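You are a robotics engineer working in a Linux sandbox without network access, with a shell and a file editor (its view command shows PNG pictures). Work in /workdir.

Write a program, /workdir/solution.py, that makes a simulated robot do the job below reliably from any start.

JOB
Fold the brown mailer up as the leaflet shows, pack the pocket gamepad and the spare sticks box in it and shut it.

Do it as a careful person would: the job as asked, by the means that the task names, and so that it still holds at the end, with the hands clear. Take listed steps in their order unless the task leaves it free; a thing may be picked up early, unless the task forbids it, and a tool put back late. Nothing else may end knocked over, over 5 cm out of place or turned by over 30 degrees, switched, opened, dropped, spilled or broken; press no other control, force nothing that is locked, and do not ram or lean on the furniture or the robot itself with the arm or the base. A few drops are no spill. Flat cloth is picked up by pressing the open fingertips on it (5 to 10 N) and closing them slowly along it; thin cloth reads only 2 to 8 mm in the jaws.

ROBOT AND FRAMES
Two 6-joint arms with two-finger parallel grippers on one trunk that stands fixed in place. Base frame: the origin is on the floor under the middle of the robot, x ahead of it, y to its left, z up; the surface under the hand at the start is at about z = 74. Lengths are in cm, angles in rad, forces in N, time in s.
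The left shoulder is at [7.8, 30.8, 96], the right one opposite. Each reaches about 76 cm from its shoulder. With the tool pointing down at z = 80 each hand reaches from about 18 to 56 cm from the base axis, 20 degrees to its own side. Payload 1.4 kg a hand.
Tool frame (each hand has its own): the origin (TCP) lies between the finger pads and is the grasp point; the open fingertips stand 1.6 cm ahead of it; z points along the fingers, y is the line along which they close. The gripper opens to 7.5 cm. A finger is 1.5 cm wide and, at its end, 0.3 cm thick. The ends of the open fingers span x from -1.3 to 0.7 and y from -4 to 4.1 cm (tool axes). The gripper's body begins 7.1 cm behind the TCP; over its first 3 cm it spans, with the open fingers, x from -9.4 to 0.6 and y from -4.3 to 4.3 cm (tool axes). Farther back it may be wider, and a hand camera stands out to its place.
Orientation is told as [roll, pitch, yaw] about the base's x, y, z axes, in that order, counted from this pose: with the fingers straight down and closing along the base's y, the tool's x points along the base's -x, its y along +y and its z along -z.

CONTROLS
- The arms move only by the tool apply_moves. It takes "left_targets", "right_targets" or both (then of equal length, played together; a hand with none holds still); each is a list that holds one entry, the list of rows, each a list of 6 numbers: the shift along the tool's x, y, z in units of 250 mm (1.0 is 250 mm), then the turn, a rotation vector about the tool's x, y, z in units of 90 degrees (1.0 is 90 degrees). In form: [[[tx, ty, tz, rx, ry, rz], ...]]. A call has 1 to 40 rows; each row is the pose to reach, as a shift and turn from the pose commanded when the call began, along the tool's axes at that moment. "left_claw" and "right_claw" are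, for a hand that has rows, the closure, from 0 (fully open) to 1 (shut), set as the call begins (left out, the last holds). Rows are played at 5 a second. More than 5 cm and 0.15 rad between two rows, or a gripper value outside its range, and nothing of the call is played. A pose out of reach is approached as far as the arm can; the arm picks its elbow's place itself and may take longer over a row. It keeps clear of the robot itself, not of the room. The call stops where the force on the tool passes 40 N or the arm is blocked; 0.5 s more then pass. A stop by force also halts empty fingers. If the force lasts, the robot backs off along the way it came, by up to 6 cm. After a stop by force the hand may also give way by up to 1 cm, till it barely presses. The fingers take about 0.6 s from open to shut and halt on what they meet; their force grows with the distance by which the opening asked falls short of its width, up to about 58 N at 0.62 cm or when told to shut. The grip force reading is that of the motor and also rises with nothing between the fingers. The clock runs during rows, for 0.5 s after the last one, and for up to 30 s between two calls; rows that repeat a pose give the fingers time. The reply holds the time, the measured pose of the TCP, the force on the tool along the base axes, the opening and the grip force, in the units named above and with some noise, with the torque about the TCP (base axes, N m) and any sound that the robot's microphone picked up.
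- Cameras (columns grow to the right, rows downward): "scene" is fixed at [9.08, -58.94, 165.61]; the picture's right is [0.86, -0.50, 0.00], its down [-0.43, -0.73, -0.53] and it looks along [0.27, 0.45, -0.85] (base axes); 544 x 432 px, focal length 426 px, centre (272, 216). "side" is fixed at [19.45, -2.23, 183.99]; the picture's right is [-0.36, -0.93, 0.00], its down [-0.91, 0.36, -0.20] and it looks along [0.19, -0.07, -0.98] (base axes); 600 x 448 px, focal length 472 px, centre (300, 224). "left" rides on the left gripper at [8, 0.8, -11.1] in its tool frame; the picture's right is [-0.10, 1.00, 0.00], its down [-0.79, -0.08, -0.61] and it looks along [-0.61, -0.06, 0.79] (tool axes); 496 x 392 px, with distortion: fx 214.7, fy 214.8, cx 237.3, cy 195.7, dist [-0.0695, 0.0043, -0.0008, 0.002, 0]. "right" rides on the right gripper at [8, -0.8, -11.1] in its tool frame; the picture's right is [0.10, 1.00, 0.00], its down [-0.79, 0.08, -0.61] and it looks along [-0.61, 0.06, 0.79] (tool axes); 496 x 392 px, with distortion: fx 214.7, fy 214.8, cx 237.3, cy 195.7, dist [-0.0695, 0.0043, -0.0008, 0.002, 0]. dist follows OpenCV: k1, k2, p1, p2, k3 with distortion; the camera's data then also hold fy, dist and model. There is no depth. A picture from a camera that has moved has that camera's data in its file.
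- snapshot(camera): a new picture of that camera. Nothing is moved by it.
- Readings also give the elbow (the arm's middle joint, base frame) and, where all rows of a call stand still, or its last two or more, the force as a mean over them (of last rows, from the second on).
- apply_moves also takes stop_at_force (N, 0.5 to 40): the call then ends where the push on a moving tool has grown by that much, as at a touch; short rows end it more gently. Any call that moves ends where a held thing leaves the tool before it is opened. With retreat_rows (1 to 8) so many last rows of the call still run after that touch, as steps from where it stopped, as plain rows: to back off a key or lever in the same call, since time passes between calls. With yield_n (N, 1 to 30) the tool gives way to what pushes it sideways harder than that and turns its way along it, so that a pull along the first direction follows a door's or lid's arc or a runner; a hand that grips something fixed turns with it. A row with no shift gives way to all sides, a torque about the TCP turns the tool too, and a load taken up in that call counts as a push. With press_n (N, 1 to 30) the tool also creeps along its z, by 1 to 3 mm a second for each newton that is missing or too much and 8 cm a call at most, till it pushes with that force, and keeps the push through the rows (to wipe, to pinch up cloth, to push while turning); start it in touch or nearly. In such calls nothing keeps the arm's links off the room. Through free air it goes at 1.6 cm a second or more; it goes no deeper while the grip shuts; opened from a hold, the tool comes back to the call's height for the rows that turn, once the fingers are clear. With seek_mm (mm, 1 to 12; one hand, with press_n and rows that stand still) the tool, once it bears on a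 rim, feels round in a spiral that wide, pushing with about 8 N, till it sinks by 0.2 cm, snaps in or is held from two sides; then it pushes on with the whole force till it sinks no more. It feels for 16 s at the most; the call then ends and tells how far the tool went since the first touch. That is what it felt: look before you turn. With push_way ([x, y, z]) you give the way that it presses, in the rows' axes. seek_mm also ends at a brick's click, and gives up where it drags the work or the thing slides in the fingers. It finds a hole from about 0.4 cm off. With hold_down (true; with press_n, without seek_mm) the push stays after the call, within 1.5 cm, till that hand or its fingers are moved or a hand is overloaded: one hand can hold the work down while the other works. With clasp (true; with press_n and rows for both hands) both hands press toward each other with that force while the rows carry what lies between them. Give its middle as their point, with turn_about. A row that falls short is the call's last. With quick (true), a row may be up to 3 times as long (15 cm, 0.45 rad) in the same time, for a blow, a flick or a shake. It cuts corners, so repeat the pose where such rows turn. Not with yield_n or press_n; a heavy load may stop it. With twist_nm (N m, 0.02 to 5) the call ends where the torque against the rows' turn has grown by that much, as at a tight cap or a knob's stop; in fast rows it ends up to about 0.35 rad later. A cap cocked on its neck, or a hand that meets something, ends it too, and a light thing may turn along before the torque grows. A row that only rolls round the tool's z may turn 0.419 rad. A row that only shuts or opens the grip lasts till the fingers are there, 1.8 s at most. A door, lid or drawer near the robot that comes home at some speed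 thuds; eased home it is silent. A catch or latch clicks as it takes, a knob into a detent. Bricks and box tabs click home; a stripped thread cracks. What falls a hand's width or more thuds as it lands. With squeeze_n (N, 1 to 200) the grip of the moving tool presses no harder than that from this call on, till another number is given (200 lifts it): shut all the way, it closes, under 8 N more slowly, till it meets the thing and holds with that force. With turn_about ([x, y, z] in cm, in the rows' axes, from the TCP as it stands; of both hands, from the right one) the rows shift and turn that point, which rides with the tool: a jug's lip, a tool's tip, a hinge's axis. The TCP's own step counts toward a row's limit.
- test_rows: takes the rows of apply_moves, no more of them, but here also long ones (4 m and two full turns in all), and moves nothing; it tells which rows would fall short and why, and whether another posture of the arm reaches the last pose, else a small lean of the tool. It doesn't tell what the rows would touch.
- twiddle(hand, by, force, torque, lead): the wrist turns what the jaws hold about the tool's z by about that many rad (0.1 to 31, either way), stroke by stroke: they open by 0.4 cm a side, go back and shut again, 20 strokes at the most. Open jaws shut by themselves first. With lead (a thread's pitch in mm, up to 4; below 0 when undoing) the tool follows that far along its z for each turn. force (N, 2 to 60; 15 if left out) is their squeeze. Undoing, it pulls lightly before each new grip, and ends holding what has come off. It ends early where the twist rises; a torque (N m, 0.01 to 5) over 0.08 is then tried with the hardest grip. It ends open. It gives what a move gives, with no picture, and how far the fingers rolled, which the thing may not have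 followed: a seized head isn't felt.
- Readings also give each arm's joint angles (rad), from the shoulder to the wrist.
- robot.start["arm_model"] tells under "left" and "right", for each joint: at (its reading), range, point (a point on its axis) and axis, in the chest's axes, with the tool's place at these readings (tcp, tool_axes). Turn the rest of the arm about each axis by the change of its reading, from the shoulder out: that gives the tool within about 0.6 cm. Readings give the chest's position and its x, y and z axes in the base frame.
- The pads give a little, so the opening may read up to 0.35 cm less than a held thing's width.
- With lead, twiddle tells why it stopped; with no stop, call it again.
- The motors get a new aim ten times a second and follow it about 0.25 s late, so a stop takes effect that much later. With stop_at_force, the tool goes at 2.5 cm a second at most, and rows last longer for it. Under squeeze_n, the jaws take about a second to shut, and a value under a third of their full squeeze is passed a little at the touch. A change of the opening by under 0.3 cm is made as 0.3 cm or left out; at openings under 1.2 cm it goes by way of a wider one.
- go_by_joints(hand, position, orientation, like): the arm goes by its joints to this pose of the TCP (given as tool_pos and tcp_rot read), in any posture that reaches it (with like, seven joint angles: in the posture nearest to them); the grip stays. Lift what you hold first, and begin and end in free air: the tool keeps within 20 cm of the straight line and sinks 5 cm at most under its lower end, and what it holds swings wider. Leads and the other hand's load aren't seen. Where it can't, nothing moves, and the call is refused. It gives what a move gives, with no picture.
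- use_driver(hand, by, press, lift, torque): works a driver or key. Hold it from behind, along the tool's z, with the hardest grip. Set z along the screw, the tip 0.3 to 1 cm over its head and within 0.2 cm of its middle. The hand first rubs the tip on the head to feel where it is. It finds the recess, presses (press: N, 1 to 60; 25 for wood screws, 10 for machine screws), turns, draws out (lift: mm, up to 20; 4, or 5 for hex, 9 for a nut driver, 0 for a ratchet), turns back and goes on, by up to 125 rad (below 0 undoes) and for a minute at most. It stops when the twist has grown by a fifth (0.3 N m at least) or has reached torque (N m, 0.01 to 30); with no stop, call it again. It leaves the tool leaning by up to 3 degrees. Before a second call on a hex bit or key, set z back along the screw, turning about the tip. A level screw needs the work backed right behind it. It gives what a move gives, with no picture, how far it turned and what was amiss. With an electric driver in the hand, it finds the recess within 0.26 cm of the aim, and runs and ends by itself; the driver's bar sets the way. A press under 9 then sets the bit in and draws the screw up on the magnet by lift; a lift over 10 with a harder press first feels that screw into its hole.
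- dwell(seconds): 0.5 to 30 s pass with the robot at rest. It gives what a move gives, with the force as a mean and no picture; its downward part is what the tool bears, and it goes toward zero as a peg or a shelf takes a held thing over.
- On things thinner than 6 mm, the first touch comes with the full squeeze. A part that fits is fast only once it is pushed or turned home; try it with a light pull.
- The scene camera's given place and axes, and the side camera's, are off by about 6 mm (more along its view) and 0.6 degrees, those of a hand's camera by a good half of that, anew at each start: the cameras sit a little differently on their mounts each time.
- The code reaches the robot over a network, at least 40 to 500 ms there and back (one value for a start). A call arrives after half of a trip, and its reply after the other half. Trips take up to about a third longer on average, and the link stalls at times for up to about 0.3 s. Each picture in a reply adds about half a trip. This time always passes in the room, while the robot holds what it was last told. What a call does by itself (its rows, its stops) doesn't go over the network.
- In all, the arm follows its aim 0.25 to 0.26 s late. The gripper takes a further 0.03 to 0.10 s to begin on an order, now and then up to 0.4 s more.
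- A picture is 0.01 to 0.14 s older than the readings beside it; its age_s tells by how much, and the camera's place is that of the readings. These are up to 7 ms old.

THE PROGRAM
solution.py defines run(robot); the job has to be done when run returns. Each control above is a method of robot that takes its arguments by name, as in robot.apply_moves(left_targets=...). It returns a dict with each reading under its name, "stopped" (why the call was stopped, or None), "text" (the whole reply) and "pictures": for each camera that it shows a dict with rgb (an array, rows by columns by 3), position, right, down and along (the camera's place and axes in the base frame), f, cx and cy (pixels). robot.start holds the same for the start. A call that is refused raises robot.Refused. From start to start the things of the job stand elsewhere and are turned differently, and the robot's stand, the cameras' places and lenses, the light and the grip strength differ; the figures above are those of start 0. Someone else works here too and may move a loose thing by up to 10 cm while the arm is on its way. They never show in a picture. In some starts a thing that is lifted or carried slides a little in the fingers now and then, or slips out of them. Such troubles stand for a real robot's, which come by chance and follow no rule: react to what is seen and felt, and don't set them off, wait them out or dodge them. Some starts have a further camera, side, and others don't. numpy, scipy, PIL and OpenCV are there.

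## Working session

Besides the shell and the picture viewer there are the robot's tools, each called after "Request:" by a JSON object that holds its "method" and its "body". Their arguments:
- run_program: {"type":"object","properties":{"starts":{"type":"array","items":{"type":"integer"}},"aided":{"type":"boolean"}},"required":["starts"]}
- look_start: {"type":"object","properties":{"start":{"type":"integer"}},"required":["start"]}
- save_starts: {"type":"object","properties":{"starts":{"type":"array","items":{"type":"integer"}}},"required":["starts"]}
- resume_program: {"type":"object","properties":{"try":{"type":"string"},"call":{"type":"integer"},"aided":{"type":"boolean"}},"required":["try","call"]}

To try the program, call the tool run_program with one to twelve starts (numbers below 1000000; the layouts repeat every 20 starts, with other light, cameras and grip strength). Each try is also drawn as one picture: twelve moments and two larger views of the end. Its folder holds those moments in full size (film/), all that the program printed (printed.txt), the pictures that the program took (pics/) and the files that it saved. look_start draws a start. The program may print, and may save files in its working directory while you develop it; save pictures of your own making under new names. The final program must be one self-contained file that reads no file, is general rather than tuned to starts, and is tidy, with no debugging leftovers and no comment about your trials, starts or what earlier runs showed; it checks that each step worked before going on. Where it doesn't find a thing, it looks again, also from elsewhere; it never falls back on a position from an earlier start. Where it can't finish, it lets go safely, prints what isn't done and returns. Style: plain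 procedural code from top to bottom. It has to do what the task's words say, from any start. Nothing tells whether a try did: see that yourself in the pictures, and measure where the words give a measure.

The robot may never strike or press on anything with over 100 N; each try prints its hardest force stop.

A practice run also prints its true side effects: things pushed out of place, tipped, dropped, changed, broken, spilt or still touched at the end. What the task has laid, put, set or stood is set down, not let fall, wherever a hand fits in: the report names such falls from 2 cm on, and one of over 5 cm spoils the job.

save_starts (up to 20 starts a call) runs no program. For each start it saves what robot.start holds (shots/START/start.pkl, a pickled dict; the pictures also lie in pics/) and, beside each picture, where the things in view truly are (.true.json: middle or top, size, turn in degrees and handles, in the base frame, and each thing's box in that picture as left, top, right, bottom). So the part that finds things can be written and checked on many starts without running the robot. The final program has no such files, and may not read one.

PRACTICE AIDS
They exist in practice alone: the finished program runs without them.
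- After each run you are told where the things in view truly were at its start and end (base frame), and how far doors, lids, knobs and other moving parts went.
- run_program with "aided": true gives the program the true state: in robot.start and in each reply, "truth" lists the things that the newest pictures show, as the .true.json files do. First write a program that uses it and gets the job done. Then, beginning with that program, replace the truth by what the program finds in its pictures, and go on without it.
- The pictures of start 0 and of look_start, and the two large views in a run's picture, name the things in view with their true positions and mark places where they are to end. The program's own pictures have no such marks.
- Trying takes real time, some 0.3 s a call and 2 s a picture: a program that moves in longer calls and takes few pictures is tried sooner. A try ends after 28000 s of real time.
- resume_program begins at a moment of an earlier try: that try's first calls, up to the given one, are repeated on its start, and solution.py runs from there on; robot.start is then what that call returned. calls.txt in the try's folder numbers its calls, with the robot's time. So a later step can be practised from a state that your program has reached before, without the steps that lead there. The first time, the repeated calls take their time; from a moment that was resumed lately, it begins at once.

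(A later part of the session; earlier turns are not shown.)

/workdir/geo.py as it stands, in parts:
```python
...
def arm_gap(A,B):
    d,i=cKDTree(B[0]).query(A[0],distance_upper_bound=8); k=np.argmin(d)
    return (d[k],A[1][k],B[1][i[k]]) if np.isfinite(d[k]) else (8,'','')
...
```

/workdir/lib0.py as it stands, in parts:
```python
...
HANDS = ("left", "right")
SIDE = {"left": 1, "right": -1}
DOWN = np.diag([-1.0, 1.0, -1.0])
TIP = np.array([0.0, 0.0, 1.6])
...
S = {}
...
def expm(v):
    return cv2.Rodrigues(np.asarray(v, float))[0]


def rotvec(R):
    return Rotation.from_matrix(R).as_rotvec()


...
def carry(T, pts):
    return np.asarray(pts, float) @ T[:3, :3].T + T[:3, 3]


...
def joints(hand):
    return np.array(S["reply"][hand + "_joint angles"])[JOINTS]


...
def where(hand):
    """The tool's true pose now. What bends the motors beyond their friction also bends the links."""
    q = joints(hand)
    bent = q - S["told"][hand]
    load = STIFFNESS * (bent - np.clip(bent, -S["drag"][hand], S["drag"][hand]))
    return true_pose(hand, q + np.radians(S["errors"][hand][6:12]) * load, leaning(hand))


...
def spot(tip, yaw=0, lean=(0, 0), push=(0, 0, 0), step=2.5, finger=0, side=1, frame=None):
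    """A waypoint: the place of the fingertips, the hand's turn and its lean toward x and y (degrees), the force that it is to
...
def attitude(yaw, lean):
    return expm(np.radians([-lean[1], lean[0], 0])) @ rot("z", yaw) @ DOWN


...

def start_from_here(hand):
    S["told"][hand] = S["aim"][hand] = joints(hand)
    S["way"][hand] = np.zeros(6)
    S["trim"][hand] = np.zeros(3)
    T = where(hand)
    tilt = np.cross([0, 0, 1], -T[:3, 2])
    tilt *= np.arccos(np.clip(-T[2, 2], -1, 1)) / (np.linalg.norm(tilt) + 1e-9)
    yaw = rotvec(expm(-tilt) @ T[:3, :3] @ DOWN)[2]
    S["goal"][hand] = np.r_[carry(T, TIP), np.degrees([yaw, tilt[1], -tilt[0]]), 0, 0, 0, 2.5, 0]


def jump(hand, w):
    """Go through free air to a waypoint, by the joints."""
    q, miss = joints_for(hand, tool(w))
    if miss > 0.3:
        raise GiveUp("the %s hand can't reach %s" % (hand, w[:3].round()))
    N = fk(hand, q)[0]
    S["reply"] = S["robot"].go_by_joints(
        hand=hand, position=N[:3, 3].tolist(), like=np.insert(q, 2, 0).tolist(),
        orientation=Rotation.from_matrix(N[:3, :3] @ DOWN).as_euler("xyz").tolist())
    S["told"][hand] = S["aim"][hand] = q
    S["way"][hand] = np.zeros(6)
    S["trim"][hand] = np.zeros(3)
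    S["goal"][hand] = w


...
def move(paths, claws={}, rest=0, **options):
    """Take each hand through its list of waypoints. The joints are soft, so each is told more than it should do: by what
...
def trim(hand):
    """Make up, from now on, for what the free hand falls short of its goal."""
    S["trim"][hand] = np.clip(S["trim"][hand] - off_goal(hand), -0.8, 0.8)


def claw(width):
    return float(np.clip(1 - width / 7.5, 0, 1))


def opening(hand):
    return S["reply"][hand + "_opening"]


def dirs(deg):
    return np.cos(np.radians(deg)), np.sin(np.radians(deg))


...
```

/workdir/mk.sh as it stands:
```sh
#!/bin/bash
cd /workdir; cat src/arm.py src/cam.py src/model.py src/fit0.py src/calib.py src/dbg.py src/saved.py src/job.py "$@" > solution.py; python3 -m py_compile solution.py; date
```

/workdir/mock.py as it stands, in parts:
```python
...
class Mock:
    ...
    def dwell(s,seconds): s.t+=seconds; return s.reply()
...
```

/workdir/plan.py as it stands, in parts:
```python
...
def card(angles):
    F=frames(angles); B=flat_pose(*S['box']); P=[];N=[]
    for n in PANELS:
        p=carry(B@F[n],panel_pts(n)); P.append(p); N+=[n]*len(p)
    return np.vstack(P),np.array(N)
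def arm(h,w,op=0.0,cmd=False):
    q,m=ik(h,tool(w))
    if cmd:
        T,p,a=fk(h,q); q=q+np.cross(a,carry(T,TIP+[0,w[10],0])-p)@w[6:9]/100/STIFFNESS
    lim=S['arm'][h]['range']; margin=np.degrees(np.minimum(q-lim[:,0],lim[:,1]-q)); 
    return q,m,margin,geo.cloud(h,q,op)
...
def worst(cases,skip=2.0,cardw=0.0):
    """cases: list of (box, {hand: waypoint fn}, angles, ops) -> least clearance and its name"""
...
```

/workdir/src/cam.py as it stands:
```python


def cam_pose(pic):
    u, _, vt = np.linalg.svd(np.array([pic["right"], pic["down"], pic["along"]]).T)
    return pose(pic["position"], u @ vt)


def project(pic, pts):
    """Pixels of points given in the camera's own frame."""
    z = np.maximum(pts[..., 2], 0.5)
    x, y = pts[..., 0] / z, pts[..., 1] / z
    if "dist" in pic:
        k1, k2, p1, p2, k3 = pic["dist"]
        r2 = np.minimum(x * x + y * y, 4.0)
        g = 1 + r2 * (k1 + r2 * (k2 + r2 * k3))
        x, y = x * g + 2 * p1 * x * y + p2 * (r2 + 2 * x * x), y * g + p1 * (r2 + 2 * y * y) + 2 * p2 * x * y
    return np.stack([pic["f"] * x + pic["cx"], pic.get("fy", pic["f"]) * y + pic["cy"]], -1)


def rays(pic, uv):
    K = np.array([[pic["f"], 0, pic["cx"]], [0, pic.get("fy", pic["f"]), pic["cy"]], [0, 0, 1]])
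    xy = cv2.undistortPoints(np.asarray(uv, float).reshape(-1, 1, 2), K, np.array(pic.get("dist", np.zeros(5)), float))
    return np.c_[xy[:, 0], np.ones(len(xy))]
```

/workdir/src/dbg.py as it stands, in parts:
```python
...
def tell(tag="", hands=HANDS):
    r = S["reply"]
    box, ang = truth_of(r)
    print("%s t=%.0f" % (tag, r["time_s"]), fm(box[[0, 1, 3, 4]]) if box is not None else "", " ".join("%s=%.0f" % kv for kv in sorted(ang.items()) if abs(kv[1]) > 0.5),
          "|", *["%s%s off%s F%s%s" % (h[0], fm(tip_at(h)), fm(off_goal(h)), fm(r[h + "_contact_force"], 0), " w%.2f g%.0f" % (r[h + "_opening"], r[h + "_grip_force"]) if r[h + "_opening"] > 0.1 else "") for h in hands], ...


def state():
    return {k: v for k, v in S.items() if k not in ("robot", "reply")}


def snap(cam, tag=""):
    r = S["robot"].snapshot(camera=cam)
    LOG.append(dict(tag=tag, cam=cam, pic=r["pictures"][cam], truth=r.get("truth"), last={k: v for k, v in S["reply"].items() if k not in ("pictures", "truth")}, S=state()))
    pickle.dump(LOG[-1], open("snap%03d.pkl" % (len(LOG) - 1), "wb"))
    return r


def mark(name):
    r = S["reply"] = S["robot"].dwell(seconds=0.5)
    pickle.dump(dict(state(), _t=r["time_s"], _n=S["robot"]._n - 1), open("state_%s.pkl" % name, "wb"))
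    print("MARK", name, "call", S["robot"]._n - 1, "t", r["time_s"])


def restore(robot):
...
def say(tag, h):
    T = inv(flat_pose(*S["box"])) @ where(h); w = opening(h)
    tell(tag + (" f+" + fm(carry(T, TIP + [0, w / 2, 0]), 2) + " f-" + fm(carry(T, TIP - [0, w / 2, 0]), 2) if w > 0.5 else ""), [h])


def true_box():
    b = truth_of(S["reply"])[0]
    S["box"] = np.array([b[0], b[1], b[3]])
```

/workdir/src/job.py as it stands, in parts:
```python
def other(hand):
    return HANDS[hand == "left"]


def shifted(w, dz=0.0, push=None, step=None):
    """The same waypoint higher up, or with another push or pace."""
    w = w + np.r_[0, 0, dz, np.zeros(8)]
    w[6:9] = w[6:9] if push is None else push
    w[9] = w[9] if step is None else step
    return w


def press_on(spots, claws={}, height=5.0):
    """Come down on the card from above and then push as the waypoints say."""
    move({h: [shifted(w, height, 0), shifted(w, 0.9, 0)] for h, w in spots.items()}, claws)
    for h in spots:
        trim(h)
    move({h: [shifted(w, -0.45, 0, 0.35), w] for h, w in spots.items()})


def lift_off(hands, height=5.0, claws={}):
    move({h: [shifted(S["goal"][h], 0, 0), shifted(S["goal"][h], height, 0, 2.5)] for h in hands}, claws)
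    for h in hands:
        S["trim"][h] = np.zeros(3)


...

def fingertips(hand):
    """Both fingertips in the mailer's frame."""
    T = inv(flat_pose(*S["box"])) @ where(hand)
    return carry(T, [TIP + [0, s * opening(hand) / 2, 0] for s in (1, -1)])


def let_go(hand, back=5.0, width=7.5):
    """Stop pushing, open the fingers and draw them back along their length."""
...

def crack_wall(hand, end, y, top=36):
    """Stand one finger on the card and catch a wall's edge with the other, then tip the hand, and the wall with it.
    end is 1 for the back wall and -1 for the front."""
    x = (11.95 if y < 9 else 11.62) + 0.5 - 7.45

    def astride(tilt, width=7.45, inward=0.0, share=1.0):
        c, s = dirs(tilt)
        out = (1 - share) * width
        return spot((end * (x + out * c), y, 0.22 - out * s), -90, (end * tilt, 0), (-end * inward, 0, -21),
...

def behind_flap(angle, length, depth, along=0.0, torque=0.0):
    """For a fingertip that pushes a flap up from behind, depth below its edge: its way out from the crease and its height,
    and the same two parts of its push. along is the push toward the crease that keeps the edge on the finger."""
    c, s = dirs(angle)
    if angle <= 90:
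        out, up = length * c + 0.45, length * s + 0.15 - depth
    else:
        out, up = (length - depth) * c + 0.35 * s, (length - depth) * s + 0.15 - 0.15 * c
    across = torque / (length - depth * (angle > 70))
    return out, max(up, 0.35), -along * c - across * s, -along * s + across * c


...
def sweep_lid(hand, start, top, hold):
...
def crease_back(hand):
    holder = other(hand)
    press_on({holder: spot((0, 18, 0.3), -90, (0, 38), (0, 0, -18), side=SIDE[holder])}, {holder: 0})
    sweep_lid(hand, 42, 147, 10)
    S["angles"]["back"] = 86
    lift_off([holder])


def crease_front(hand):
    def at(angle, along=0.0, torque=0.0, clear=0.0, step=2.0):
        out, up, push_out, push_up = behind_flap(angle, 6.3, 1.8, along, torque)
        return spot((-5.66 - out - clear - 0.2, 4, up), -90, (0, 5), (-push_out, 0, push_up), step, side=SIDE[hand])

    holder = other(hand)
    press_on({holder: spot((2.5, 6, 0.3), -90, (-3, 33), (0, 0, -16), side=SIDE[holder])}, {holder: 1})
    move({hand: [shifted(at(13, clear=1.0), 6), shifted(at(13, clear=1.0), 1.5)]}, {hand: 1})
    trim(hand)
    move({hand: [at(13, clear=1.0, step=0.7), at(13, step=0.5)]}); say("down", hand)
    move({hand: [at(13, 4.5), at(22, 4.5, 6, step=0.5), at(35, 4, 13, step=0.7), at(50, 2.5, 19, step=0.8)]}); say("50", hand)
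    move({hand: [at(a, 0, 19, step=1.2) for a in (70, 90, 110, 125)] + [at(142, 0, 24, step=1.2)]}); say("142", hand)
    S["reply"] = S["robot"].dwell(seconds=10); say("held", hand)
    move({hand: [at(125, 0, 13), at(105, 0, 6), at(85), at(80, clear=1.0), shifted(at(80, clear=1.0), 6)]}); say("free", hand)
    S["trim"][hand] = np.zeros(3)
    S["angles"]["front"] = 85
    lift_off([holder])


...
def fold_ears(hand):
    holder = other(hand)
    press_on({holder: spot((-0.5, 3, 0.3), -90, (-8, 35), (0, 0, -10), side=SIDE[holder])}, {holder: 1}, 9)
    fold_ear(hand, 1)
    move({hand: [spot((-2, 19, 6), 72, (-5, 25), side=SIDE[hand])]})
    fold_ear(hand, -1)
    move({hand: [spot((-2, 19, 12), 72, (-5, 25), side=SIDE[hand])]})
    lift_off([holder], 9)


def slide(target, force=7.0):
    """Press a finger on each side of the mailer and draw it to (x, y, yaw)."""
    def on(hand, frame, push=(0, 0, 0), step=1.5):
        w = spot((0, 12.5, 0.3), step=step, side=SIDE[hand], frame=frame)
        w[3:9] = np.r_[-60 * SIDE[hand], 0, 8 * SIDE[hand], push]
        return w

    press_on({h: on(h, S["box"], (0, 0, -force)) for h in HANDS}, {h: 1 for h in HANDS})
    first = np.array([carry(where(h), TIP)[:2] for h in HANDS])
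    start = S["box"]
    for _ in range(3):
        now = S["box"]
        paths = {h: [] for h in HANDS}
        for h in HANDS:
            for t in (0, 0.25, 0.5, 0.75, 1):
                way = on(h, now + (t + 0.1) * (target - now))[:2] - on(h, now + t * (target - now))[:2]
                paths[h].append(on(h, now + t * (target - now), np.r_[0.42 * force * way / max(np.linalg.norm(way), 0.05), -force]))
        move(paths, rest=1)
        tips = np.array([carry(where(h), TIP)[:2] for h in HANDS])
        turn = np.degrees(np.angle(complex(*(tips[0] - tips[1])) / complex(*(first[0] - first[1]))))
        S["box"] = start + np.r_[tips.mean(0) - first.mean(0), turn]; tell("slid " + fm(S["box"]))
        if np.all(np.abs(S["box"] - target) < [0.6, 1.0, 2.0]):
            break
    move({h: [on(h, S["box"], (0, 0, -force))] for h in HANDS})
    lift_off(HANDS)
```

```bash
cd /workdir; python3 - <<'E'
s=open('src/job.py').read()
s=s.replace('''4, up), -90, (0, 5), (-push_out''','''3, up), 80, (0, 10), (-push_out''')
s=s.replace("spot((2.5, 6, 0.3), -90, (-3, 33), (0, 0, -16)","spot((2.5, 5, 0.3), -90, (-3, 38), (0, 0, -18)")
s=s.replace('dwell(seconds=10); say("held", hand)','dwell(seconds=30); say("held", hand)').replace("sweep_lid(hand, 42, 147, 10)","sweep_lid(hand, 42, 147, 30)")
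s=s.replace("spot((-0.5, 3, 0.3), -90, (-8, 35), (0, 0, -10), side=SIDE[holder])","in_box(holder)")
s=s.replace("def fingertips(hand)","""def in_box(hand, force=10):
    return spot((-1, 4.5, 0.3), 0, (-20, 10), (0, 0, -force), side=SIDE[hand])


def fingertips(hand)""")
a=s.index('def crack_wall'); b=s.index('def behind_flap')
s=s[:a]+'''def crack(hand, edge, out, top, pitch=0.0):
    """Stand one finger on the card and catch a flap's edge with the other, then tip the hand, and the flap with it. edge is
    a place on the flap's edge and out the way out of the card there, along x or y."""
    out = np.array(out, float)
    foot = edge + (0.5 - 7.45) * out
    low = 0.5 * abs(dirs(pitch)[1])

    def astride(tilt, width=7.45, inward=0.0, share=1.0):
        c, s = dirs(tilt)
        part = (1 - share) * width
        R = expm(np.radians(tilt) * np.r_[-out[1], out[0], 0]) @ attitude(-90 * abs(out[0]), (pitch, 0))
        yaw, lean = turn_and_lean(R)
        return spot((*(foot + part * c * out), 0.22 + low - part * s), yaw, lean, (*(-inward * out), -21),
                    finger=out.sum() * (part - width / 2), side=SIDE[hand])

    def tips():
        return sorted(fingertips(hand) * [1, SIDE[hand], 1], key=lambda p: p[:2] @ out)

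    tilt = 1.6
    press_on({hand: astride(tilt, share=0.85)}, {hand: 0}); say("down", hand)
    for _ in range(3):
        inner, outer = tips()
        high = outer[2] - inner[2] + 0.26
        if abs(high) < 0.06:
            break
        tilt += 10 * high
        move({hand: [astride(tilt, share=0.85)]}); say("level %.1f" % tilt, hand)
    move({hand: [astride(tilt, 7.1, 1.5, 0.85)]}, {hand: 1}, rest=3, squeeze_n=8); say("squeeze", hand)
    width = opening(hand)
    if width > 6.2:
        foot = foot + out * ((tips()[0] - S["trim"][hand] * [1, SIDE[hand], 1])[:2] - foot) @ np.diag(out)
        angles = np.r_[-1:3, 3.5, 5, 7, 9:top + 1:3]
        move({hand: [astride(tilt + 1.5, width, 2, 0.7)] * 2 + [astride(tilt, width, 6, 0.9)] + [astride(-a, width, 6) for a in angles]},
             {hand: 1}, squeeze_n=10); say("top", hand)
    held = opening(hand) > 5.6
    let_go(hand)
    return held


'''+s[b:]
a=s.index('def slide')
s=s[:a]+'''def roll_side(hand):
    def lifting(angle, along=0.0, torque=0.0, clear=0.0, step=2.5):
        out, up, push_out, push_up = behind_flap(angle, 13.05, 1.6, along, torque)
        return spot((-0.8, 9.82 + out + clear, up), 0, (-20, 6), (0, push_out, push_up), step, side=SIDE[hand])

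    def rolling(angle, width=0.0, torque=9.0, step=1.5):
        c, s = dirs(angle)
        return spot((-0.8, 9.5 + 4.4 * c + 0.35 * s, 6.5 + 4.4 * s - 0.3 * c), 0, (-20, 0), (0, -s * torque / 4.4, c * torque / 4.4), step, -width / 2, SIDE[hand])

    holder = other(hand)
    press_on({holder: in_box(holder, 12)}, {holder: 1}, 9)
    move({hand: [shifted(lifting(5, clear=1.0), 5), shifted(lifting(5, clear=1.0), 1.5)]}, {hand: 1})
    trim(hand)
    move({hand: [lifting(5, clear=1.0, step=0.7), lifting(5, step=0.5)]}); say("down", hand)
    move({hand: [lifting(5, 3), lifting(10, 3, 6, step=0.5), lifting(20, 3, 10, step=1)]}); say("20", hand)
    move({hand: [lifting(a, 2.5, 10, step=1.5) for a in (32, 45)]}); say("45", hand)
    move({hand: [lifting(60, 1.5, 11), lifting(75, 0.5, 12), lifting(90, 0, 14)]}); say("90", hand)
    move({hand: [rolling(a) for a in (105, 130)]}); say("130", hand)
    move({hand: [rolling(a) for a in (155, 178)]}); say("178", hand)
    move({hand: [rolling(178, 6.0)]}, {hand: claw(6.0)}); say("open", hand)
    move({hand: [rolling(200, 6.0)]}); say("200", hand)
    move({hand: [rolling(222, 4.2)]}, {hand: claw(4.2)}); say("222", hand)
    move({hand: [rolling(240, 2.8, 5)]}, {hand: claw(2.8)}); say("240", hand)
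    snap(hand)
    move({hand: [spot((-0.8, 9.5, 2.2), 0, (-20, 0), side=SIDE[hand])]}, {hand: 1}, rest=6, squeeze_n=25); say("pinch", hand)
    let_go(hand, 7, 3.0); say("free", hand)
    lift_off([holder], 9)


'''+s[a:]
open('src/job.py','w').write(s)
s=open('src/arm.py').read()
a=s.index('def start_from_here'); b=s.index('def jump')
s=s[:a]+'''def turn_and_lean(R):
    tilt = np.cross([0, 0, 1], -R[:, 2])
    tilt *= np.arccos(np.clip(-R[2, 2], -1, 1)) / (np.linalg.norm(tilt) + 1e-9)
    return np.degrees(rotvec(expm(-tilt) @ R @ DOWN)[2]), np.degrees([tilt[1], -tilt[0]])


def start_from_here(hand):
    S["told"][hand] = S["aim"][hand] = joints(hand)
    S["way"][hand] = np.zeros(6)
    S["trim"][hand] = np.zeros(3)
    T = where(hand)
    yaw, lean = turn_and_lean(T[:3, :3])
    S["goal"][hand] = np.r_[carry(T, TIP), yaw, lean, 0, 0, 0, 2.5, 0]


'''+s[b:]
open('src/arm.py','w').write(s)
s=open('src/job.py').read()
s=s.replace('''foot = foot + out * ((tips()[0] - S["trim"][hand] * [1, SIDE[hand], 1])[:2] - foot) @ np.diag(out)''','''foot = foot + out * (((tips()[0] - S["trim"][hand] * [1, SIDE[hand], 1])[:2] - foot) @ out)''')
open('src/job.py','w').write(s)
s=open('src/dbg.py').read()
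s=s.replace("if abs(kv[1]) > 0.5","if abs(kv[1]) > 1.9")
s=s.replace("dict(state(), _t=","dict(state(), opening={h: opening(h) for h in HANDS}, _t=")
open('src/dbg.py','w').write(s)
E
cat > src/e12.py <<'E'


def look(tag):
    snap("scene"); S["reply"] = S["robot"].dwell(seconds=0.5); tell(tag)


def run(robot):
    restore(robot)
    S["angles"] = dict(back=41, front=14)
    move({"right": [spot((-5, 16, 12), 75, side=-1)]})
    crease_front("right")
    move({"right": [spot((-2, 18, 14), 70, side=-1), spot((2, 20, 17), 70, side=-1)], "left": [spot((0, 18, 9), -90, (0, 30))]}, {"right": 1})
    look("front"); true_box()
    mark("front")
    crease_back("right")
    move({"right": [spot((8, 19, 17), 70, (0, 10), side=-1), spot((6, 21, 9), 72, (-10, 30), side=-1)], "left": [spot((-1, 19, 10), -90, (-5, 33)), spot((-1, 14, 10), 0, (-20, 10))]}, {"left": 1})
    look("back"); true_box()
    mark("back")
    fold_ears("right")
    look("ears"); true_box()
    move({"left": [spot((-2, 22, 12), 0, (-10, 10)), spot((4, 21, 9), 72, (-10, 30))],
          "right": [spot((-2, 22, 12), 0, (-10, 10), side=-1), spot((-1, 16, 10), 0, (-20, 10), side=-1)]})
    fold_ears("left")
    move({"right": [spot((-2, 20, 12), 0, (-20, 10), side=-1)], "left": [spot((-2, 20, 12), 0, (-20, 10))]})
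    look("ears"); true_box()
    mark("ears")
    print(crack("left", (-0.6, 22.9), (0, 1), 42, -20))
    move({"left": [spot((-1, 22, 9), 0, (-20, 6))]}, {"left": 1})
    mark("cracked")
    roll_side("left")
    move({"right": [spot((-2, 20, 12), 0, (-20, 10), side=-1)], "left": [spot((-2, 20, 12), 0, (-20, 10))]})
    look("side"); true_box()
    mark("side")
E
cat src/arm.py src/cam.py src/model.py src/fit0.py src/calib.py > lib0.py; ./mk.sh src/e12.py; python3 mock.py
```

```text
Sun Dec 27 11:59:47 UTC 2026
mock ok: time 232 calls 94
  NEAR 32 press_on:581<fold_ears:743 left trunk 0.8 caml
  NEAR 33 fold_ear:732<fold_ears:744 left trunk 0.8 caml
  NEAR 34 fold_ear:734<fold_ears:744 left trunk 0.8 caml
  NEAR 35 fold_ear:735<fold_ears:744 left trunk 0.8 caml
  NEAR 36 fold_ear:736<fold_ears:744 left trunk 0.8 caml
  NEAR 37 fold_ears:745<run:823 left trunk 0.8 caml
  NEAR 38 fold_ear:732<fold_ears:746 left trunk 0.8 caml
  NEAR 39 fold_ear:734<fold_ears:746 left trunk 0.8 caml
  NEAR 40 fold_ear:735<fold_ears:746 left trunk 0.8 caml
  NEAR 41 fold_ear:736<fold_ears:746 left trunk 0.8 caml
  NEAR 42 fold_ears:747<run:823 left trunk 0.8 caml
  NEAR 48 press_on:581<fold_ears:743 right trunk 1.3 camr
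  NEAR 49 fold_ear:732<fold_ears:744 right trunk 1.3 camr
  NEAR 50 fold_ear:734<fold_ears:744 right trunk 1.3 camr
  NEAR 51 fold_ear:735<fold_ears:744 right trunk 1.3 camr
  NEAR 52 fold_ear:736<fold_ears:744 right trunk 1.3 camr
  NEAR 53 fold_ears:745<run:827 right trunk 1.3 camr
  NEAR 54 fold_ear:732<fold_ears:746 right trunk 1.3 camr
  NEAR 55 fold_ear:734<fold_ears:746 right trunk 1.3 camr
  NEAR 56 fold_ear:735<fold_ears:746 right trunk 1.3 camr
  NEAR 57 fold_ear:736<fold_ears:746 right trunk 1.3 camr
  NEAR 58 fold_ears:747<run:827 right trunk 1.3 camr
  NEAR 65 press_on:581<crack:633 left trunk 0.0 caml
  NEAR 66 crack:641<run:831 left trunk 0.0 caml
  NEAR 67 crack:646<run:831 left card 0.0 f1-1 backL
  NEAR 67 crack:646<run:831 left trunk 0.0 caml
  NEAR 68 let_go:607<crack:649 left card 0.1 f2-1 frontL
  NEAR 69 let_go:610<crack:649 left card 0.1 f1-1 frontL
  NEAR 73 press_on:581<roll_side:761 right trunk 0.8 camr
  NEAR 74 roll_side:762<run:834 right trunk 0.8 camr
  NEAR 75 roll_side:764<run:834 right trunk 0.8 camr
  NEAR 76 roll_side:765<run:834 right trunk 0.8 camr
  NEAR 77 roll_side:766<run:834 right trunk 0.8 camr
  NEAR 78 roll_side:767<run:834 right trunk 0.8 camr
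  NEAR 79 roll_side:768<run:834 right trunk 0.8 camr
  NEAR 80 roll_side:769<run:834 arms 0.9 j6 j6
  NEAR 80 roll_side:769<run:834 right trunk 0.8 camr
  NEAR 81 roll_side:770<run:834 right trunk 0.8 camr
  NEAR 82 roll_side:771<run:834 right trunk 0.8 camr
  NEAR 83 roll_side:772<run:834 arms 1.4 j6 j6
  NEAR 83 roll_side:772<run:834 right trunk 0.8 camr
  NEAR 84 roll_side:773<run:834 arms 1.3 j6 j6
  NEAR 84 roll_side:773<run:834 right trunk 0.8 camr
  NEAR 86 roll_side:775<run:834 right trunk 0.8 camr
  NEAR 87 let_go:607<roll_side:776 left card 0.4 f1+1 frontL
  NEAR 87 let_go:607<roll_side:776 right trunk 0.8 camr
  NEAR 88 let_go:610<roll_side:776 right trunk 0.8 camr
```

```bash
cd /workdir; grep -l "pry" src/e*.py runs/*/solution.py | head -30; cat src/e9.py | head -70; for r in 017 018 019 020 021 022; do echo == $r; head -c 1500 runs/${r}_start12/printed.txt | cut -c1-170; done
```

```text
def fingertips(hand):
    """Both fingertips in the mailer's frame, the one that lies farther along x first."""
    T = inv(flat_pose(*S["box"])) @ where(hand)
    tips = carry(T, [TIP + [0, s * opening(hand) / 2, 0] for s in (1, -1)])
    return tips[np.argsort(-tips[:, 0])]


def straddle(hand, end, y, F=22, top=36, H=6):
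    edge = 11.95 if end < 0 else 11.62
    x = edge + 0.5 - 7.45
    def at(tilt, w=7.45, n=0.0, share=1.0, f=F):
        c, s = dirs(tilt)
        return spot((end * (x + (1 - share) * w * c), y, 0.22 - (1 - share) * w * s), -90, (end * tilt, 0), (-end * n, 0, -f), finger=end * w * (0.5 - share), side=SIDE[hand])
    press_on({hand: at(2.0, share=0.85)}, {hand: 0}); say("down", hand)
    tilt = 2.0
    for _ in range(3):
        outer, inner = fingertips(hand)[::end]
        high = outer[2] - inner[2] + 0.24
        if abs(high) < 0.06:
            break
        tilt += np.degrees(high / 7.45) * 1.3
        move({hand: [at(tilt, share=0.85)]}); say("level %.1f" % tilt, hand)
    move({hand: [at(tilt, 7.1, 1.5, 0.85)]}, {hand: 1}, rest=3, squeeze_n=8); say("squeeze", hand)
    w = opening(hand)
    x = abs(fingertips(hand)[::end][1][0] - S["trim"][hand][0])
    move({hand: [at(tilt + 1.5, w, 2, 0.7)]}); say("seat", hand)
    move({hand: [at(tilt, w, H, 0.9)] + [at(-a, w, H) for a in (-1, 0, 1, 2, 3.5, 5, 7, 9, 12)]}, {hand: 1}, squeeze_n=10); say("12", hand)
    move({hand: [at(-a, w, H) for a in (15, 18, 21, 24)]}); say("24", hand)
    move({hand: [at(-a, w, H) for a in np.arange(27, top + 1, 3)]}); say("top", hand)
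    up = S["goal"][hand]
    move({hand: [shifted(up, 0, (0, 0, -8)), shifted(up, 0, 0)]}, {hand: 0}, squeeze_n=200)
    away = shifted(up, 0, 0)
    away[:3] -= 5 * tool(up)[:3, 2]
    move({hand: [away]}); say("free", hand)
    S["trim"][hand] = np.zeros(3)


def run(robot):
    restore(robot)
    straddle("right", 1, 11.3)
    move({"right": [spot((-2, 24, 14), -20, side=-1)]})
    snap("scene"); S["reply"] = robot.dwell(seconds=0.5); true_box(); tell("back")
    h = "left"
    w = spot((0, 0, 0.3), -60, (0, 10), (0, 0, -8))
    press_on({h: w}, {h: 1}); say("on", h)
    move({h: [spot((0, 0, 0.3), -60, (0, 10), (3, 0, -8)), spot((1.8, 0, 0.3), -60, (0, 10), (3, 0, -8), 0.5)]}); say("dragged", h)
    lift_off([h]); snap(h); S["reply"] = robot.dwell(seconds=0.5); true_box()
    straddle("left", -1, 5)
    snap("scene"); S["reply"] = robot.dwell(seconds=0.5)
    tell("end")
    mark("a")
== 017
down t=49 [32.8 -0.5 74.2  3.   0. ]  | l off[-0.13  0.1  -0.01] F[0. 1. 2.] r off[-0.08 -0.14  1.38] F[-1. -3. 10.]
push [ 8.12 14.83  0.1 ] t=53 [32.8 -0.5 74.2  3.   0. ]  | l off[-0.24  1.62 -0.05] F[-2.  5.  4.] r off[-0.08 -0.14  1.38] F[-4. -4. 11.]
arc [ 8.06 13.34  3.81] t=55 [32.8 -0.5 74.2  3.   0. ] backL=45 | l off[-0.31  1.65 -0.02] F[1. 2. 1.] r off[-0.1  -0.11  1.39] F[-1. -4. 11.]
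free t=58 [32.8 -0.5 74.2  3.   0. ] backL=18 | l off[-0.22 -0.05 -0.19] F[ 1. -1.  2.] r off[-0.1  -0.11  1.39] F[-1. -3. 12.]
fold 90 [ 8.16 10.48  3.71] t=61 [32.8 -0.5 74.2  3.   0. ] backL=80 | l off[-0.16  0.62 -0.44] F[-2.  2.  0.] r off[-0.1  -0.11  1.39] F[-2. -2. 11.]
back [ 8.01 15.59  3.6 ] t=63 [32.8 -0.5 74.2  3.   0. ] backL=39 | l off[-0.3   0.15 -0.28] F[ 3. -0. -1.] r off[-0.11 -0.09  1.39] F[-2. -2. 10.]
fold 90 [ 8.09 10.55  3.44] t=66 [32.8 -0.5 74.2  3.   0. ] backL=78 | l off[-0.24  0.69 -0.71] F[-4.  2.  0.] r off[-0.11 -0.09  1.39] F[-2. -2. 11.]
back [ 8.04 15.56  3.7 ] t=68 [32.8 -0.5 74.2  3.   0. ] backL=41 | l off[-0.27  0.12 -0.18] F[ 5. -1. -2.] r off[-0.11 -0.09  1.39] F[-2. -3. 10.]
fold 90 [ 8.08 10.32  3.51] t=71 [32.8 -0.5 74.2  2.   0. ] backL=82 | l off[-0.24  0.46 -0.64] F[-3.  1. -1.] r off[-0.01 -0.09  1.44] F[-1. -3. 10.]
held t=80 [32.8 -0.5 74.2  2.   0. ] backL=83 | l off[-0.17  0.44 -0.6 ] F[-2.  1.  0.] r off[-0.01 -0.09  1.44] F[-2. -4. 10.]
back [ 8.12 15.33  3.66] t=82 [32.8 -0.5 74.2  2.   0. ] backL=48 | l off[-0.17 -0.11 -0.22] F
== 018
move cut short: right hand out of reach, approached as far as the arm can: row 18 (row 18: the arm would meet the robot's body; short by 0.4 cm and 0.017 rad)
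down t=48 (32.8,-0.5,3.0,0.0)  | l(12.1,11.6,0.7) off(0.0,0.0,0.0) F(-1,1,1) r(-2.4,-0.3,0.3) off(0.0,0.0,0.0) F(-1,-3,15)
move cut short: right hand out of reach, approached as far as the arm can: row 1 (row 1: the arm would meet the robot's body; short by 3.4 cm and 0.105 rad)
push t=50 (32.8,-0.5,3.0,0.0)  | l(12.0,11.7,0.1) off(0.0,0.0,0.0) F(-2,1,4) r(-2.4,-0.2,0.3) off(0.0,0.0,0.0) F(-1,-3,14)
move cut short: right hand out of reach, approached as far as the arm can: row 1 (row 1: the arm would meet the robot's body; short by 3.2 cm and 0.087 rad)
arc 24 t=52 (32.8,-0.5,3.0,0.0)  | l(11.9,11.5,0.2) off(0.0,0.0,0.0) F(6,-1,1) r(-2.4,-0.2,0.3) off(0.0,0.0,0.0) F(-1,-2,15)
free t=55 (32.8,-0.5,3.0,0.0)  | l(2.0,18.7,10.0) off(-1.0,-0.4,0.0) F(5,-2,1) r(-2.4,-0.2,0.3) off(-0.0,0.0,0.0) F(-0,-5,15)
MARK a call 10 t 56.3
== 019
down t=49 (32.8,-0.5,3.0,0.0)  | l(12.4,11.6,1.0) off(-0.2,0.0,-0.0) F(-0,1,1) r(1.4,-1.9,0.1) off(-0.6,-0.5,-0.4) F(1,0,24)
push t=52 (32.8,-0.5,3.0,0.0)  | l(11.5,11.5,0.1) off(-0.3,0.5,-0.1) F(6,1,4) r(1.9,-1.7,0.4) off(-0.1,-0.3,-0.1) F(-4,0,19)
arc 24 t=55 (32.7,-0.6,3.0,0.0)  | l(6.8,12.3,1.0) off(-4.5,1.1,-1.6) F(2,-1,0) r(1.8,-1.8,0.4) off(-0.2,-0.3,-0.1) F(-2,-0,19)
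free t=58 (32.7,-0.6,3.0,0.0)  | l(3.0,19.0,10.0) off(0.0,-0.0,-0.0) F(0,1,-1) r(1.8,-1.8,0.4) off(-0.2,-0.3,-0.1) F(-2,-0,18)
MARK a call 10 t 59.9
== 020
down t=50 (32.8,-0.5,3.0,0.0)  | l(12.4,11.6,1.0) off(-0.2,0.0,-0.0) F(-0,1,1) r(1.7,-1.8,0.3) off(-0.3,-0.3,-0.2) F(-0,-1,23)
near t=52 (32.8,-0.5,3.0,0.0)  | l(12.2,11.0,0.2) off(0.4,0.0,0.0) F(5,-2,-1) r(1.7,-1.8,0.3) off(-0.3,-0.4,-0.2) F(1,-0,22)
push t=53 (32.8,-0.5,3.0,0.0)  | l(12.0,11.0,0.1) off(0.2,-0.0,-0.1) F(5,1,3) r(1.7,-1.8,0.3) off(-0.3,-0.4,-0.2) F(-0,1,23)
arc 2 t=55 (32.8,-0.5,3.0,0.0)  | l(11.9,11.0,0.1) off(0.2,0.0,-0.3) F(8,-1,-2) r(1.7,-1.8,0.3) off(-0.3,-0.4,-0.2) F(0,-0,23)
arc 4 t=56 (32.8,-0.5,3.0,0.0)  | l(11.9,11.0,0.1) off(0.2,0.0,-0.5) F(4,1,-2) r(1.7,-1.8,0.3) off(-0.3,-0.4,-0.2) F(-1,-0,24)
arc 8 t=57 (32.8,-0.5,3.0,0.0) back=1 | l(11.9,11.0,0.2) off(0.2,0.0,-0.8) F(6,-0,-3) r(1.7,-1.8,0.3) off(-0.3,-0.4,-0.2) F(-0,-0,23)
arc 16 t=58 (32.8,-0.5,3.0,0.0) backL=1 | l(8.8,11.8,0.8) off(-2.7,0.7,-1.1) F(4,-2,-3) r(1.7,-1.8,0.3) off(-0.3,-0.4,-0.2) F(0,0,22)
near t=62 (32.8,-0.5,3.0,0.0) backL=1 | l(12.1,11.3,0.2) off(0.3,0.3,0.0) F(6,-2,-1) r(1.7,-1.8,0.3) off(-0.3,-0.4,-0.2) F(-0,-0,23)
push t=63 (32.7,-0.5,3.0,0.0)  | l(11.8,11.2,0.1) off(0.0,0.2,-0.1) F(3,2,3) r(1.7,-1.8,0.3) off(-0.3,-0.4,-0.2) F(-0,-1,24)
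arc 2 t=65 (32.7,-0.5,3.0,0.0)  | l(11.9,11.1,0.1) off(0.1,0.2,-0.3) F(10,-3,0) r(1.7,-1.8,0.4) off(-0.3,-0.3,-0.1) F(-1,-1,23)
arc 4 t=66 (32.7,-0.5,3.0,0.0)  | l(11.8,11.2,0.1) off(0.1,0.2,-0.5) F(3,1,-0) r(1.7,-1.8,0.4) off(-0.3,-0.3,-0.1) F(-1,-0,23)
arc 8 t=67 (32.7,-0.5,3.0,0.0)  | l(10.2,11.3,0.6) off(-1.5,0.2,-0.4) F(5,-2,0) r(1.7,-1
== 021
down t=49 (32.8,-0.5,3.0,0.0)  | l(17.3,14.9,0.9) off(-0.3,0.1,-0.1) F(-1,1,1) r(-0.3,-3.2,0.4) off(-0.3,-0.2,-0.1) F(-0,-1,23)
push t=51 (32.9,-0.6,2.0,0.0)  | l(17.5,13.9,0.2) off(-0.1,-0.4,0.0) F(-1,5,-0)
arc 5 t=52 (32.9,-0.6,2.0,0.0)  | l(17.5,14.0,0.2) off(-0.1,-0.3,-0.4) F(0,4,-3)
arc 10 t=53 (32.9,-0.6,2.0,0.0) wingL=6 | l(17.6,14.0,0.8) off(-0.0,-0.2,-0.3) F(1,3,-2)
arc 50 t=56 (32.9,-0.6,2.0,0.0)  | l(18.0,11.3,4.2) off(0.4,-1.1,-0.1) F(-3,2,-0)
free t=57 (32.9,-0.6,2.0,0.0)  | l(17.5,15.8,3.6) off(-0.1,0.3,-0.4) F(8,-2,-1)
push t=60 (32.9,-0.6,2.0,0.0)  | l(17.4,14.0,0.1) off(-0.3,1.4,-0.0) F(-5,5,0)
arc 5 t=61 (32.9,-0.6,2.0,0.0) wingL=1 | l(17.4,14.0,0.2) off(-0.3,1.4,-0.5) F(1,2,-2)
arc 10 t=62 (32.9,-0.6,2.0,0.0) wingL=4 | l(17.4,14.0,0.4) off(-0.3,1.5,-0.7) F(0,3,-2)
arc 50 t=65 (32.9,-0.6,2.0,0.0)  | l(17.6,11.1,3.8) off(0.0,0.5,-0.5) F(-4,2,-1)
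free t=66 (32.9,-0.6,2.0,0.0)  | l(17.4,15.7,3.7) off(-0.2,0.2,-0.3) F(8,-3,-0)
== 022
mat wing -0.0 lid -0.0 back 0.0 (17.05,14.25,-0.01) off (-0.27,0.03,-0.01) (-1,1,8) yaw 3 lag (0.2,2.5,1.3,-1.3,0.5,0.4)
push wing 0.9 lid -0.0 back 0.0 (16.74,14.12,0.13) off (-0.34,0.00,0.13) (-6,7,-0) yaw 2 lag (1.9,-0.4,-1.6,-2.9,-3.9,1.5)
arc 3 wing 3.5 lid -0.0 back 0.0 (16.75,14.22,0.34) off (-0.32,0.02,0.05) (-6,6,-1) yaw 2 lag (1.1,-1.0,-1.2,-2.1,-3.2,0.9)
arc 6 wing 5.6 lid -0.0 back 0.0 (16.78,14.10,0.56) off (-0.29,-0.08,-0.01) (-5,4,-1) yaw 2 lag (1.0,-1.3,-0.9,-2.2,-2.8,0.8)
arc 9 wing 5.9 lid -0.0 back 0.0 (16.83,14.08,0.64) off (-0.24,-0.07,-0.21) (1,4,-1) yaw 2 lag (1.0,-1.4,-1.0,-1.6,-2.7,0.9)
arc 12 wing 6.0 lid -0.0 back 0.0 (16.78,14.09,0.63) off (-0.29,-0.00,-0.50) (-0,3,-2) yaw 2 lag (1.0,-1.6,-1.3,-1.2,-2.5,1.0)
arc 16 wing 7.9 lid -0.0 back 0.1 (16.86,14.05,0.89) off (-0.22,0.06,-0.61) (-2,3,-3) yaw 2 lag (1.2,-1.6,-1.5,-0.7,-2.3,1.3)
arc 20 wing 9.2 lid -0.0 back 1.3 (16.86,14.05,1.24) off (-0.21,0.17,-0.61) (-0,4,-3) yaw 2 lag (1.4,-1.4,-1.8,-0.4,-2.4,1.3)
arc 30 wing -0.0 lid 0.3 back 0.0 (16.83,12.11,2.47) off (-0.19,-1.37,-0.24) (0,0,-1) yaw 2 lag (0.3,-1.4,-0.8,-0.3,-0.9,1.0)
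free wing -0.0 lid 0.2 back 0.0 (16.86,15.65,3.56) off (-0.21,0.24,-0.44) (6,-2,-2) yaw 2 lag (-0.0,-0.9,-0.4,1.2,0.7,-0.3)
mat wing -0.0 lid 0.2 back 0.0 (16.96,14.60,0.09) off (-0.12,0.10,0.09) (-0,0,7) yaw 2 lag (-0.2,2.7,1.3,-0.7,1.2,-0.6)
push wing 0.0 lid -0.0 back 0.0 (16.93,12.66,0.55) off (-0.09,-1.45,0.55) (1,0,-3) yaw 2 lag (0.9,-0.5,-0.7,-1.8,-2.1,1.0)
arc 3 win
```

```bash
cd /workdir; python3 - <<'E'
s=open('src/job.py').read()
s=s.replace("spot((-1, 4.5, 0.3), 0, (-20, 10), (0, 0, -force), side=SIDE[hand])","spot((0, 4.2, 0.3), -90, (-4, 31), (0, 0, -force), side=SIDE[hand])")
s=s.replace("spot((0, 18, 0.3), -90, (0, 38), (0, 0, -18), side=SIDE[holder])","spot((0, 14.8, 0.3), 75, (9, 33.6), (0, 0, -18), side=SIDE[holder])")
s=s.replace('''    def lifting(angle, along=0.0, torque=0.0, clear=0.0, step=2.5):
        out, up, push_out, push_up = behind_flap(angle, 13.05, 1.6, along, torque)
        return spot((-0.8, 9.82 + out + clear, up), 0, (-20, 6)''','''    def lifting(angle, along=0.0, torque=0.0, clear=0.0, step=2.5):
        out, up, push_out, push_up = behind_flap(angle, 13.0, 1.4, along, torque)
        return spot((-0.8, 9.82 + out + clear, up), 0, (np.interp(angle, [20, 60], [-5, -20]), 6)''')
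s=s.replace("lifting(5","lifting(7").replace("lifting(10, 3, 6","lifting(12, 3, 6")
open('src/job.py','w').write(s)
s=open('src/e12.py').read()
a=s.index('    move({"right": [spot((-5, 16, 12)'); b=s.index('    crease_front')
s=s[:a]+'''    move({"right": [spot((-2, 24, 12), 0, (0, 15), side=-1)], "left": [spot((-1, 20, 9), 0)]})
    print(crack("left", (-1, 22.9), (0, 1), 46, -10))
    move({"right": [spot((-1, 20, 9), 0, side=-1)], "left": [spot((-2, 24, 12), 0, (0, 15))]})
    print(crack("right", (-1, 22.9), (0, 1), 46, -10))
    move({"right": [spot((-2, 16, 12), 0, side=-1), spot((-5, 16, 12), 75, side=-1)], "left": [spot((0, 16, 12), -90, (0, 30))]})
    look("sides"); true_box()
    mark("sides")
'''+s[b:]
s=s.replace('"left": [spot((0, 18, 9), -90, (0, 30))]}','"left": [spot((0, 18, 12), 0, (0, 10)), spot((0, 17, 9), 75, (9, 30))]}')
s=s.replace('[spot((-1, 19, 10), -90, (-5, 33)), spot((-1, 14, 10), 0, (-20, 10))]','[spot((-1, 22, 10), 0, (-5, 15)), spot((0, 16, 10), -90, (-4, 31))]')
s=s.replace('spot((-1, 16, 10), 0, (-20, 10), side=-1)','spot((0, 16, 10), -90, (-4, 31), side=-1)')
a=s.index('    move({"right": [spot((-2, 20, 12), 0, (-20, 10), side=-1)]'); 
s=s[:a]+'''    move({"right": [spot((-2, 20, 12), -90, (-4, 20), side=-1)], "left": [spot((-2, 22, 10), 0, (-5, 6))]})
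    look("ears"); true_box()
    mark("ears")
    roll_side("left")
    move({"right": [spot((-2, 20, 12), -90, (-4, 20), side=-1)], "left": [spot((-2, 20, 12), 0, (-20, 10))]})
    look("side"); true_box()
    mark("side")
'''
open('src/e12.py','w').write(s)
E
./mk.sh src/e12.py; python3 mock.py
```

```text
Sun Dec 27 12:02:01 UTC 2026
mock ok: time 261 calls 103
  NEAR 34 press_on:581<crease_back:697 left table 0.3 f2-1
  NEAR 35 sweep_lid:674<crease_back:698 left table 0.7 f2-1
  NEAR 36 sweep_lid:676<crease_back:698 left table 0.7 f2-1
  NEAR 37 sweep_lid:678<crease_back:698 left table 0.7 f2-1
  NEAR 38 sweep_lid:680<crease_back:698 left table 0.7 f2-1
  NEAR 39 sweep_lid:680<crease_back:698 left table 0.7 f2-1
  NEAR 40 sweep_lid:680<crease_back:698 left table 0.7 f2-1
  NEAR 42 sweep_lid:683<crease_back:698 left table 0.7 f2-1
  NEAR 43 lift_off:585<crease_back:700 left table 0.7 f2-1
  NEAR 48 press_on:578<fold_ears:743 left card 0.3 j6 tuck
  NEAR 49 press_on:581<fold_ears:743 left card 0.3 j6 tuck
  NEAR 50 fold_ear:732<fold_ears:744 left card 0.3 j6 tuck
  NEAR 51 fold_ear:734<fold_ears:744 left card 0.3 j6 tuck
  NEAR 52 fold_ear:735<fold_ears:744 left card 0.3 j6 tuck
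  NEAR 53 fold_ear:736<fold_ears:744 left card 0.3 j6 tuck
  NEAR 54 fold_ears:745<run:829 left card 0.3 j6 tuck
  NEAR 55 fold_ear:732<fold_ears:746 left card 0.3 j6 tuck
  NEAR 56 fold_ear:734<fold_ears:746 left card 0.3 j6 tuck
  NEAR 57 fold_ear:735<fold_ears:746 left card 0.3 j6 tuck
  NEAR 58 fold_ear:736<fold_ears:746 left card 0.3 j6 tuck
  NEAR 59 fold_ears:747<run:829 left card 0.3 j6 tuck
  NEAR 60 lift_off:585<fold_ears:748 left card 0.3 j6 tuck
  NEAR 64 press_on:578<fold_ears:743 right card 0.1 j6 tuck
  NEAR 65 press_on:581<fold_ears:743 right card 0.1 j6 tuck
  NEAR 66 fold_ear:732<fold_ears:744 right card 0.1 j6 tuck
  NEAR 67 fold_ear:734<fold_ears:744 right card 0.1 j6 tuck
  NEAR 68 fold_ear:735<fold_ears:744 right card 0.1 j6 tuck
  NEAR 69 fold_ear:736<fold_ears:744 right card 0.1 j6 tuck
  NEAR 70 fold_ears:745<run:833 right card 0.1 j6 tuck
  NEAR 71 fold_ear:732<fold_ears:746 right card 0.1 j6 tuck
  NEAR 72 fold_ear:734<fold_ears:746 right card 0.1 j6 tuck
  NEAR 73 fold_ear:735<fold_ears:746 right card 0.1 j6 tuck
  NEAR 74 fold_ear:736<fold_ears:746 right card 0.1 j6 tuck
  NEAR 75 fold_ears:747<run:833 right card 0.1 j6 tuck
  NEAR 76 lift_off:585<fold_ears:748 right card 0.1 j6 tuck
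  NEAR 81 press_on:578<roll_side:761 right card 0.1 j6 tuck
  NEAR 82 press_on:581<roll_side:761 right card 0.0 j6 tuck
  NEAR 83 roll_side:762<run:837 right card 0.1 j6 tuck
  NEAR 84 roll_side:764<run:837 right card 0.1 j6 tuck
  NEAR 85 roll_side:765<run:837 right card 0.1 j6 tuck
  NEAR 86 roll_side:766<run:837 right card 0.1 j6 tuck
  NEAR 87 roll_side:767<run:837 right card 0.1 j6 tuck
  NEAR 88 roll_side:768<run:837 right card 0.1 j6 tuck
  NEAR 89 roll_side:769<run:837 right card 0.1 j6 tuck
  NEAR 90 roll_side:770<run:837 right card 0.1 j6 tuck
  NEAR 91 roll_side:771<run:837 right card 0.1 j6 tuck
  NEAR 92 roll_side:772<run:837 right card 0.1 j6 tuck
  NEAR 93 roll_side:773<run:837 right card 0.1 j6 tuck
  NEAR 95 roll_side:775<run:837 right card 0.1 j6 tuck
  NEAR 96 let_go:607<roll_side:776 left card 0.4 f1+1 frontL
  NEAR 96 let_go:607<roll_side:776 right card 0.1 j6 tuck
  NEAR 97 let_go:610<roll_side:776 right card 0.1 j6 tuck
  NEAR 98 lift_off:585<roll_side:777 right card 0.0 j6 tuck
```

```bash
cd /workdir; cat > t/p6.py <<'E'
import sys; sys.path.insert(0,'/workdir')
from plan import *
from multiprocessing import Pool
def job(x0):
  S['box']=np.array((36.3,0,0),float)
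  C=[card(dict(back=88,lid=3,front=88,backL=90,frontL=90,backR=90,frontR=90,outerL=90,topL=90,innerL=90)),card(dict(back=88,lid=3,front=88))]
  pusher=[spot((-0.8,5.0,6.8),0,(-20,0),side=-1),spot((-0.8,4.9,6.8),0,(-20,0),finger=-3,side=-1),spot((3.3,7.5,3.5),72,(-22,42),side=-1),spot((-3.1,7.7,3.5),72,(-3,20),side=-1)]
  def make(v):
    hold=spot((v[0],v[1],0.3),v[2],v[3:5],(0,0,-10),side=1)
    return hold
  def f(v):
    hold=make(v); best=worst([({'left':hold},c,{}) for c in C],skip=4)
    A=arm('left',hold)[3]
    for p,op in zip(pusher,(0,6,0,0)):
        d,a,b=geo.arm_gap(A,arm('right',p,op)[3])
        if d-1<best[0]: best=(d-1,'arms %s %s'%(a,b))
    return best
  x=np.array(x0,float); best=f(x); steps=np.array([1,1,16,6,6.])
  for it in range(3):
    imp=True
    while imp:
      imp=False
      for i in range(5):
        for sg in (1,-1):
          y=x.copy(); y[i]+=sg*steps[i]; g=f(y)
          if g[0]>best[0]+0.03: x,best,imp=y,g,True; break
    steps/=2
  return x0,x,best
if __name__=='__main__':
  for r in Pool(2).map(job,[(0,4,-90,-6,28),(-1,4,-45,-10,22),(-2,4.5,0,-12,10),(0,4,60,-8,15)]): print(*r)
E
time python3 t/p6.py
```

```text
(0, 4, -90, -6, 28) [  -0.5    3.  -106.    -6.    28. ] (np.float64(0.4930961902176365), 'l card plate/front')
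(-1, 4, -45, -10, 22) [  0.   4. -45. -10.  22.] (np.float64(-0.08063986650909244), 'l card j6/tuck')
(-2, 4.5, 0, -12, 10) [ -1.8   3.8  16.  -18.   10. ] (np.float64(0.4788724513680578), 'l card j6/tuck')
(0, 4, 60, -8, 15) [ 0.  5. 60. -8. 15.] (np.float64(-0.08994720946456276), 'l card f2-1/outerL')
real	0m18.167s
user	0m34.:00s
sys	0m0.229s
```

```bash
cd /workdir; sed -i 's/spot((0, 4.2, 0.3), -90, (-4, 31)/spot((-0.4, 3.5, 0.3), -100, (-6, 30)/; s/spot((0, 14.8, 0.3), 75, (9, 33.6)/spot((0, 14.8, 0.3), 75, (7.2, 27)/' src/job.py; ./mk.sh src/e12.py; python3 mock.py | awk '{k=$4" "$5" "$7" "$8; if(!(k in s)||$6<m[k]){s[k]=$0;m[k]=$6}} END{for(k in s)print s[k]}'
```

```text
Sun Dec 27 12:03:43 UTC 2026
  NEAR 96 let_go:607<roll_side:776 left card 0.4 f1+1 frontL
  NEAR 89 roll_side:769<run:837 arms 1.9 j6 j6
  NEAR 65 press_on:581<fold_ears:743 right card 0.7 plate front
  NEAR 49 press_on:581<fold_ears:743 left card 0.7 plate front
mock ok: time 261 calls 103
```

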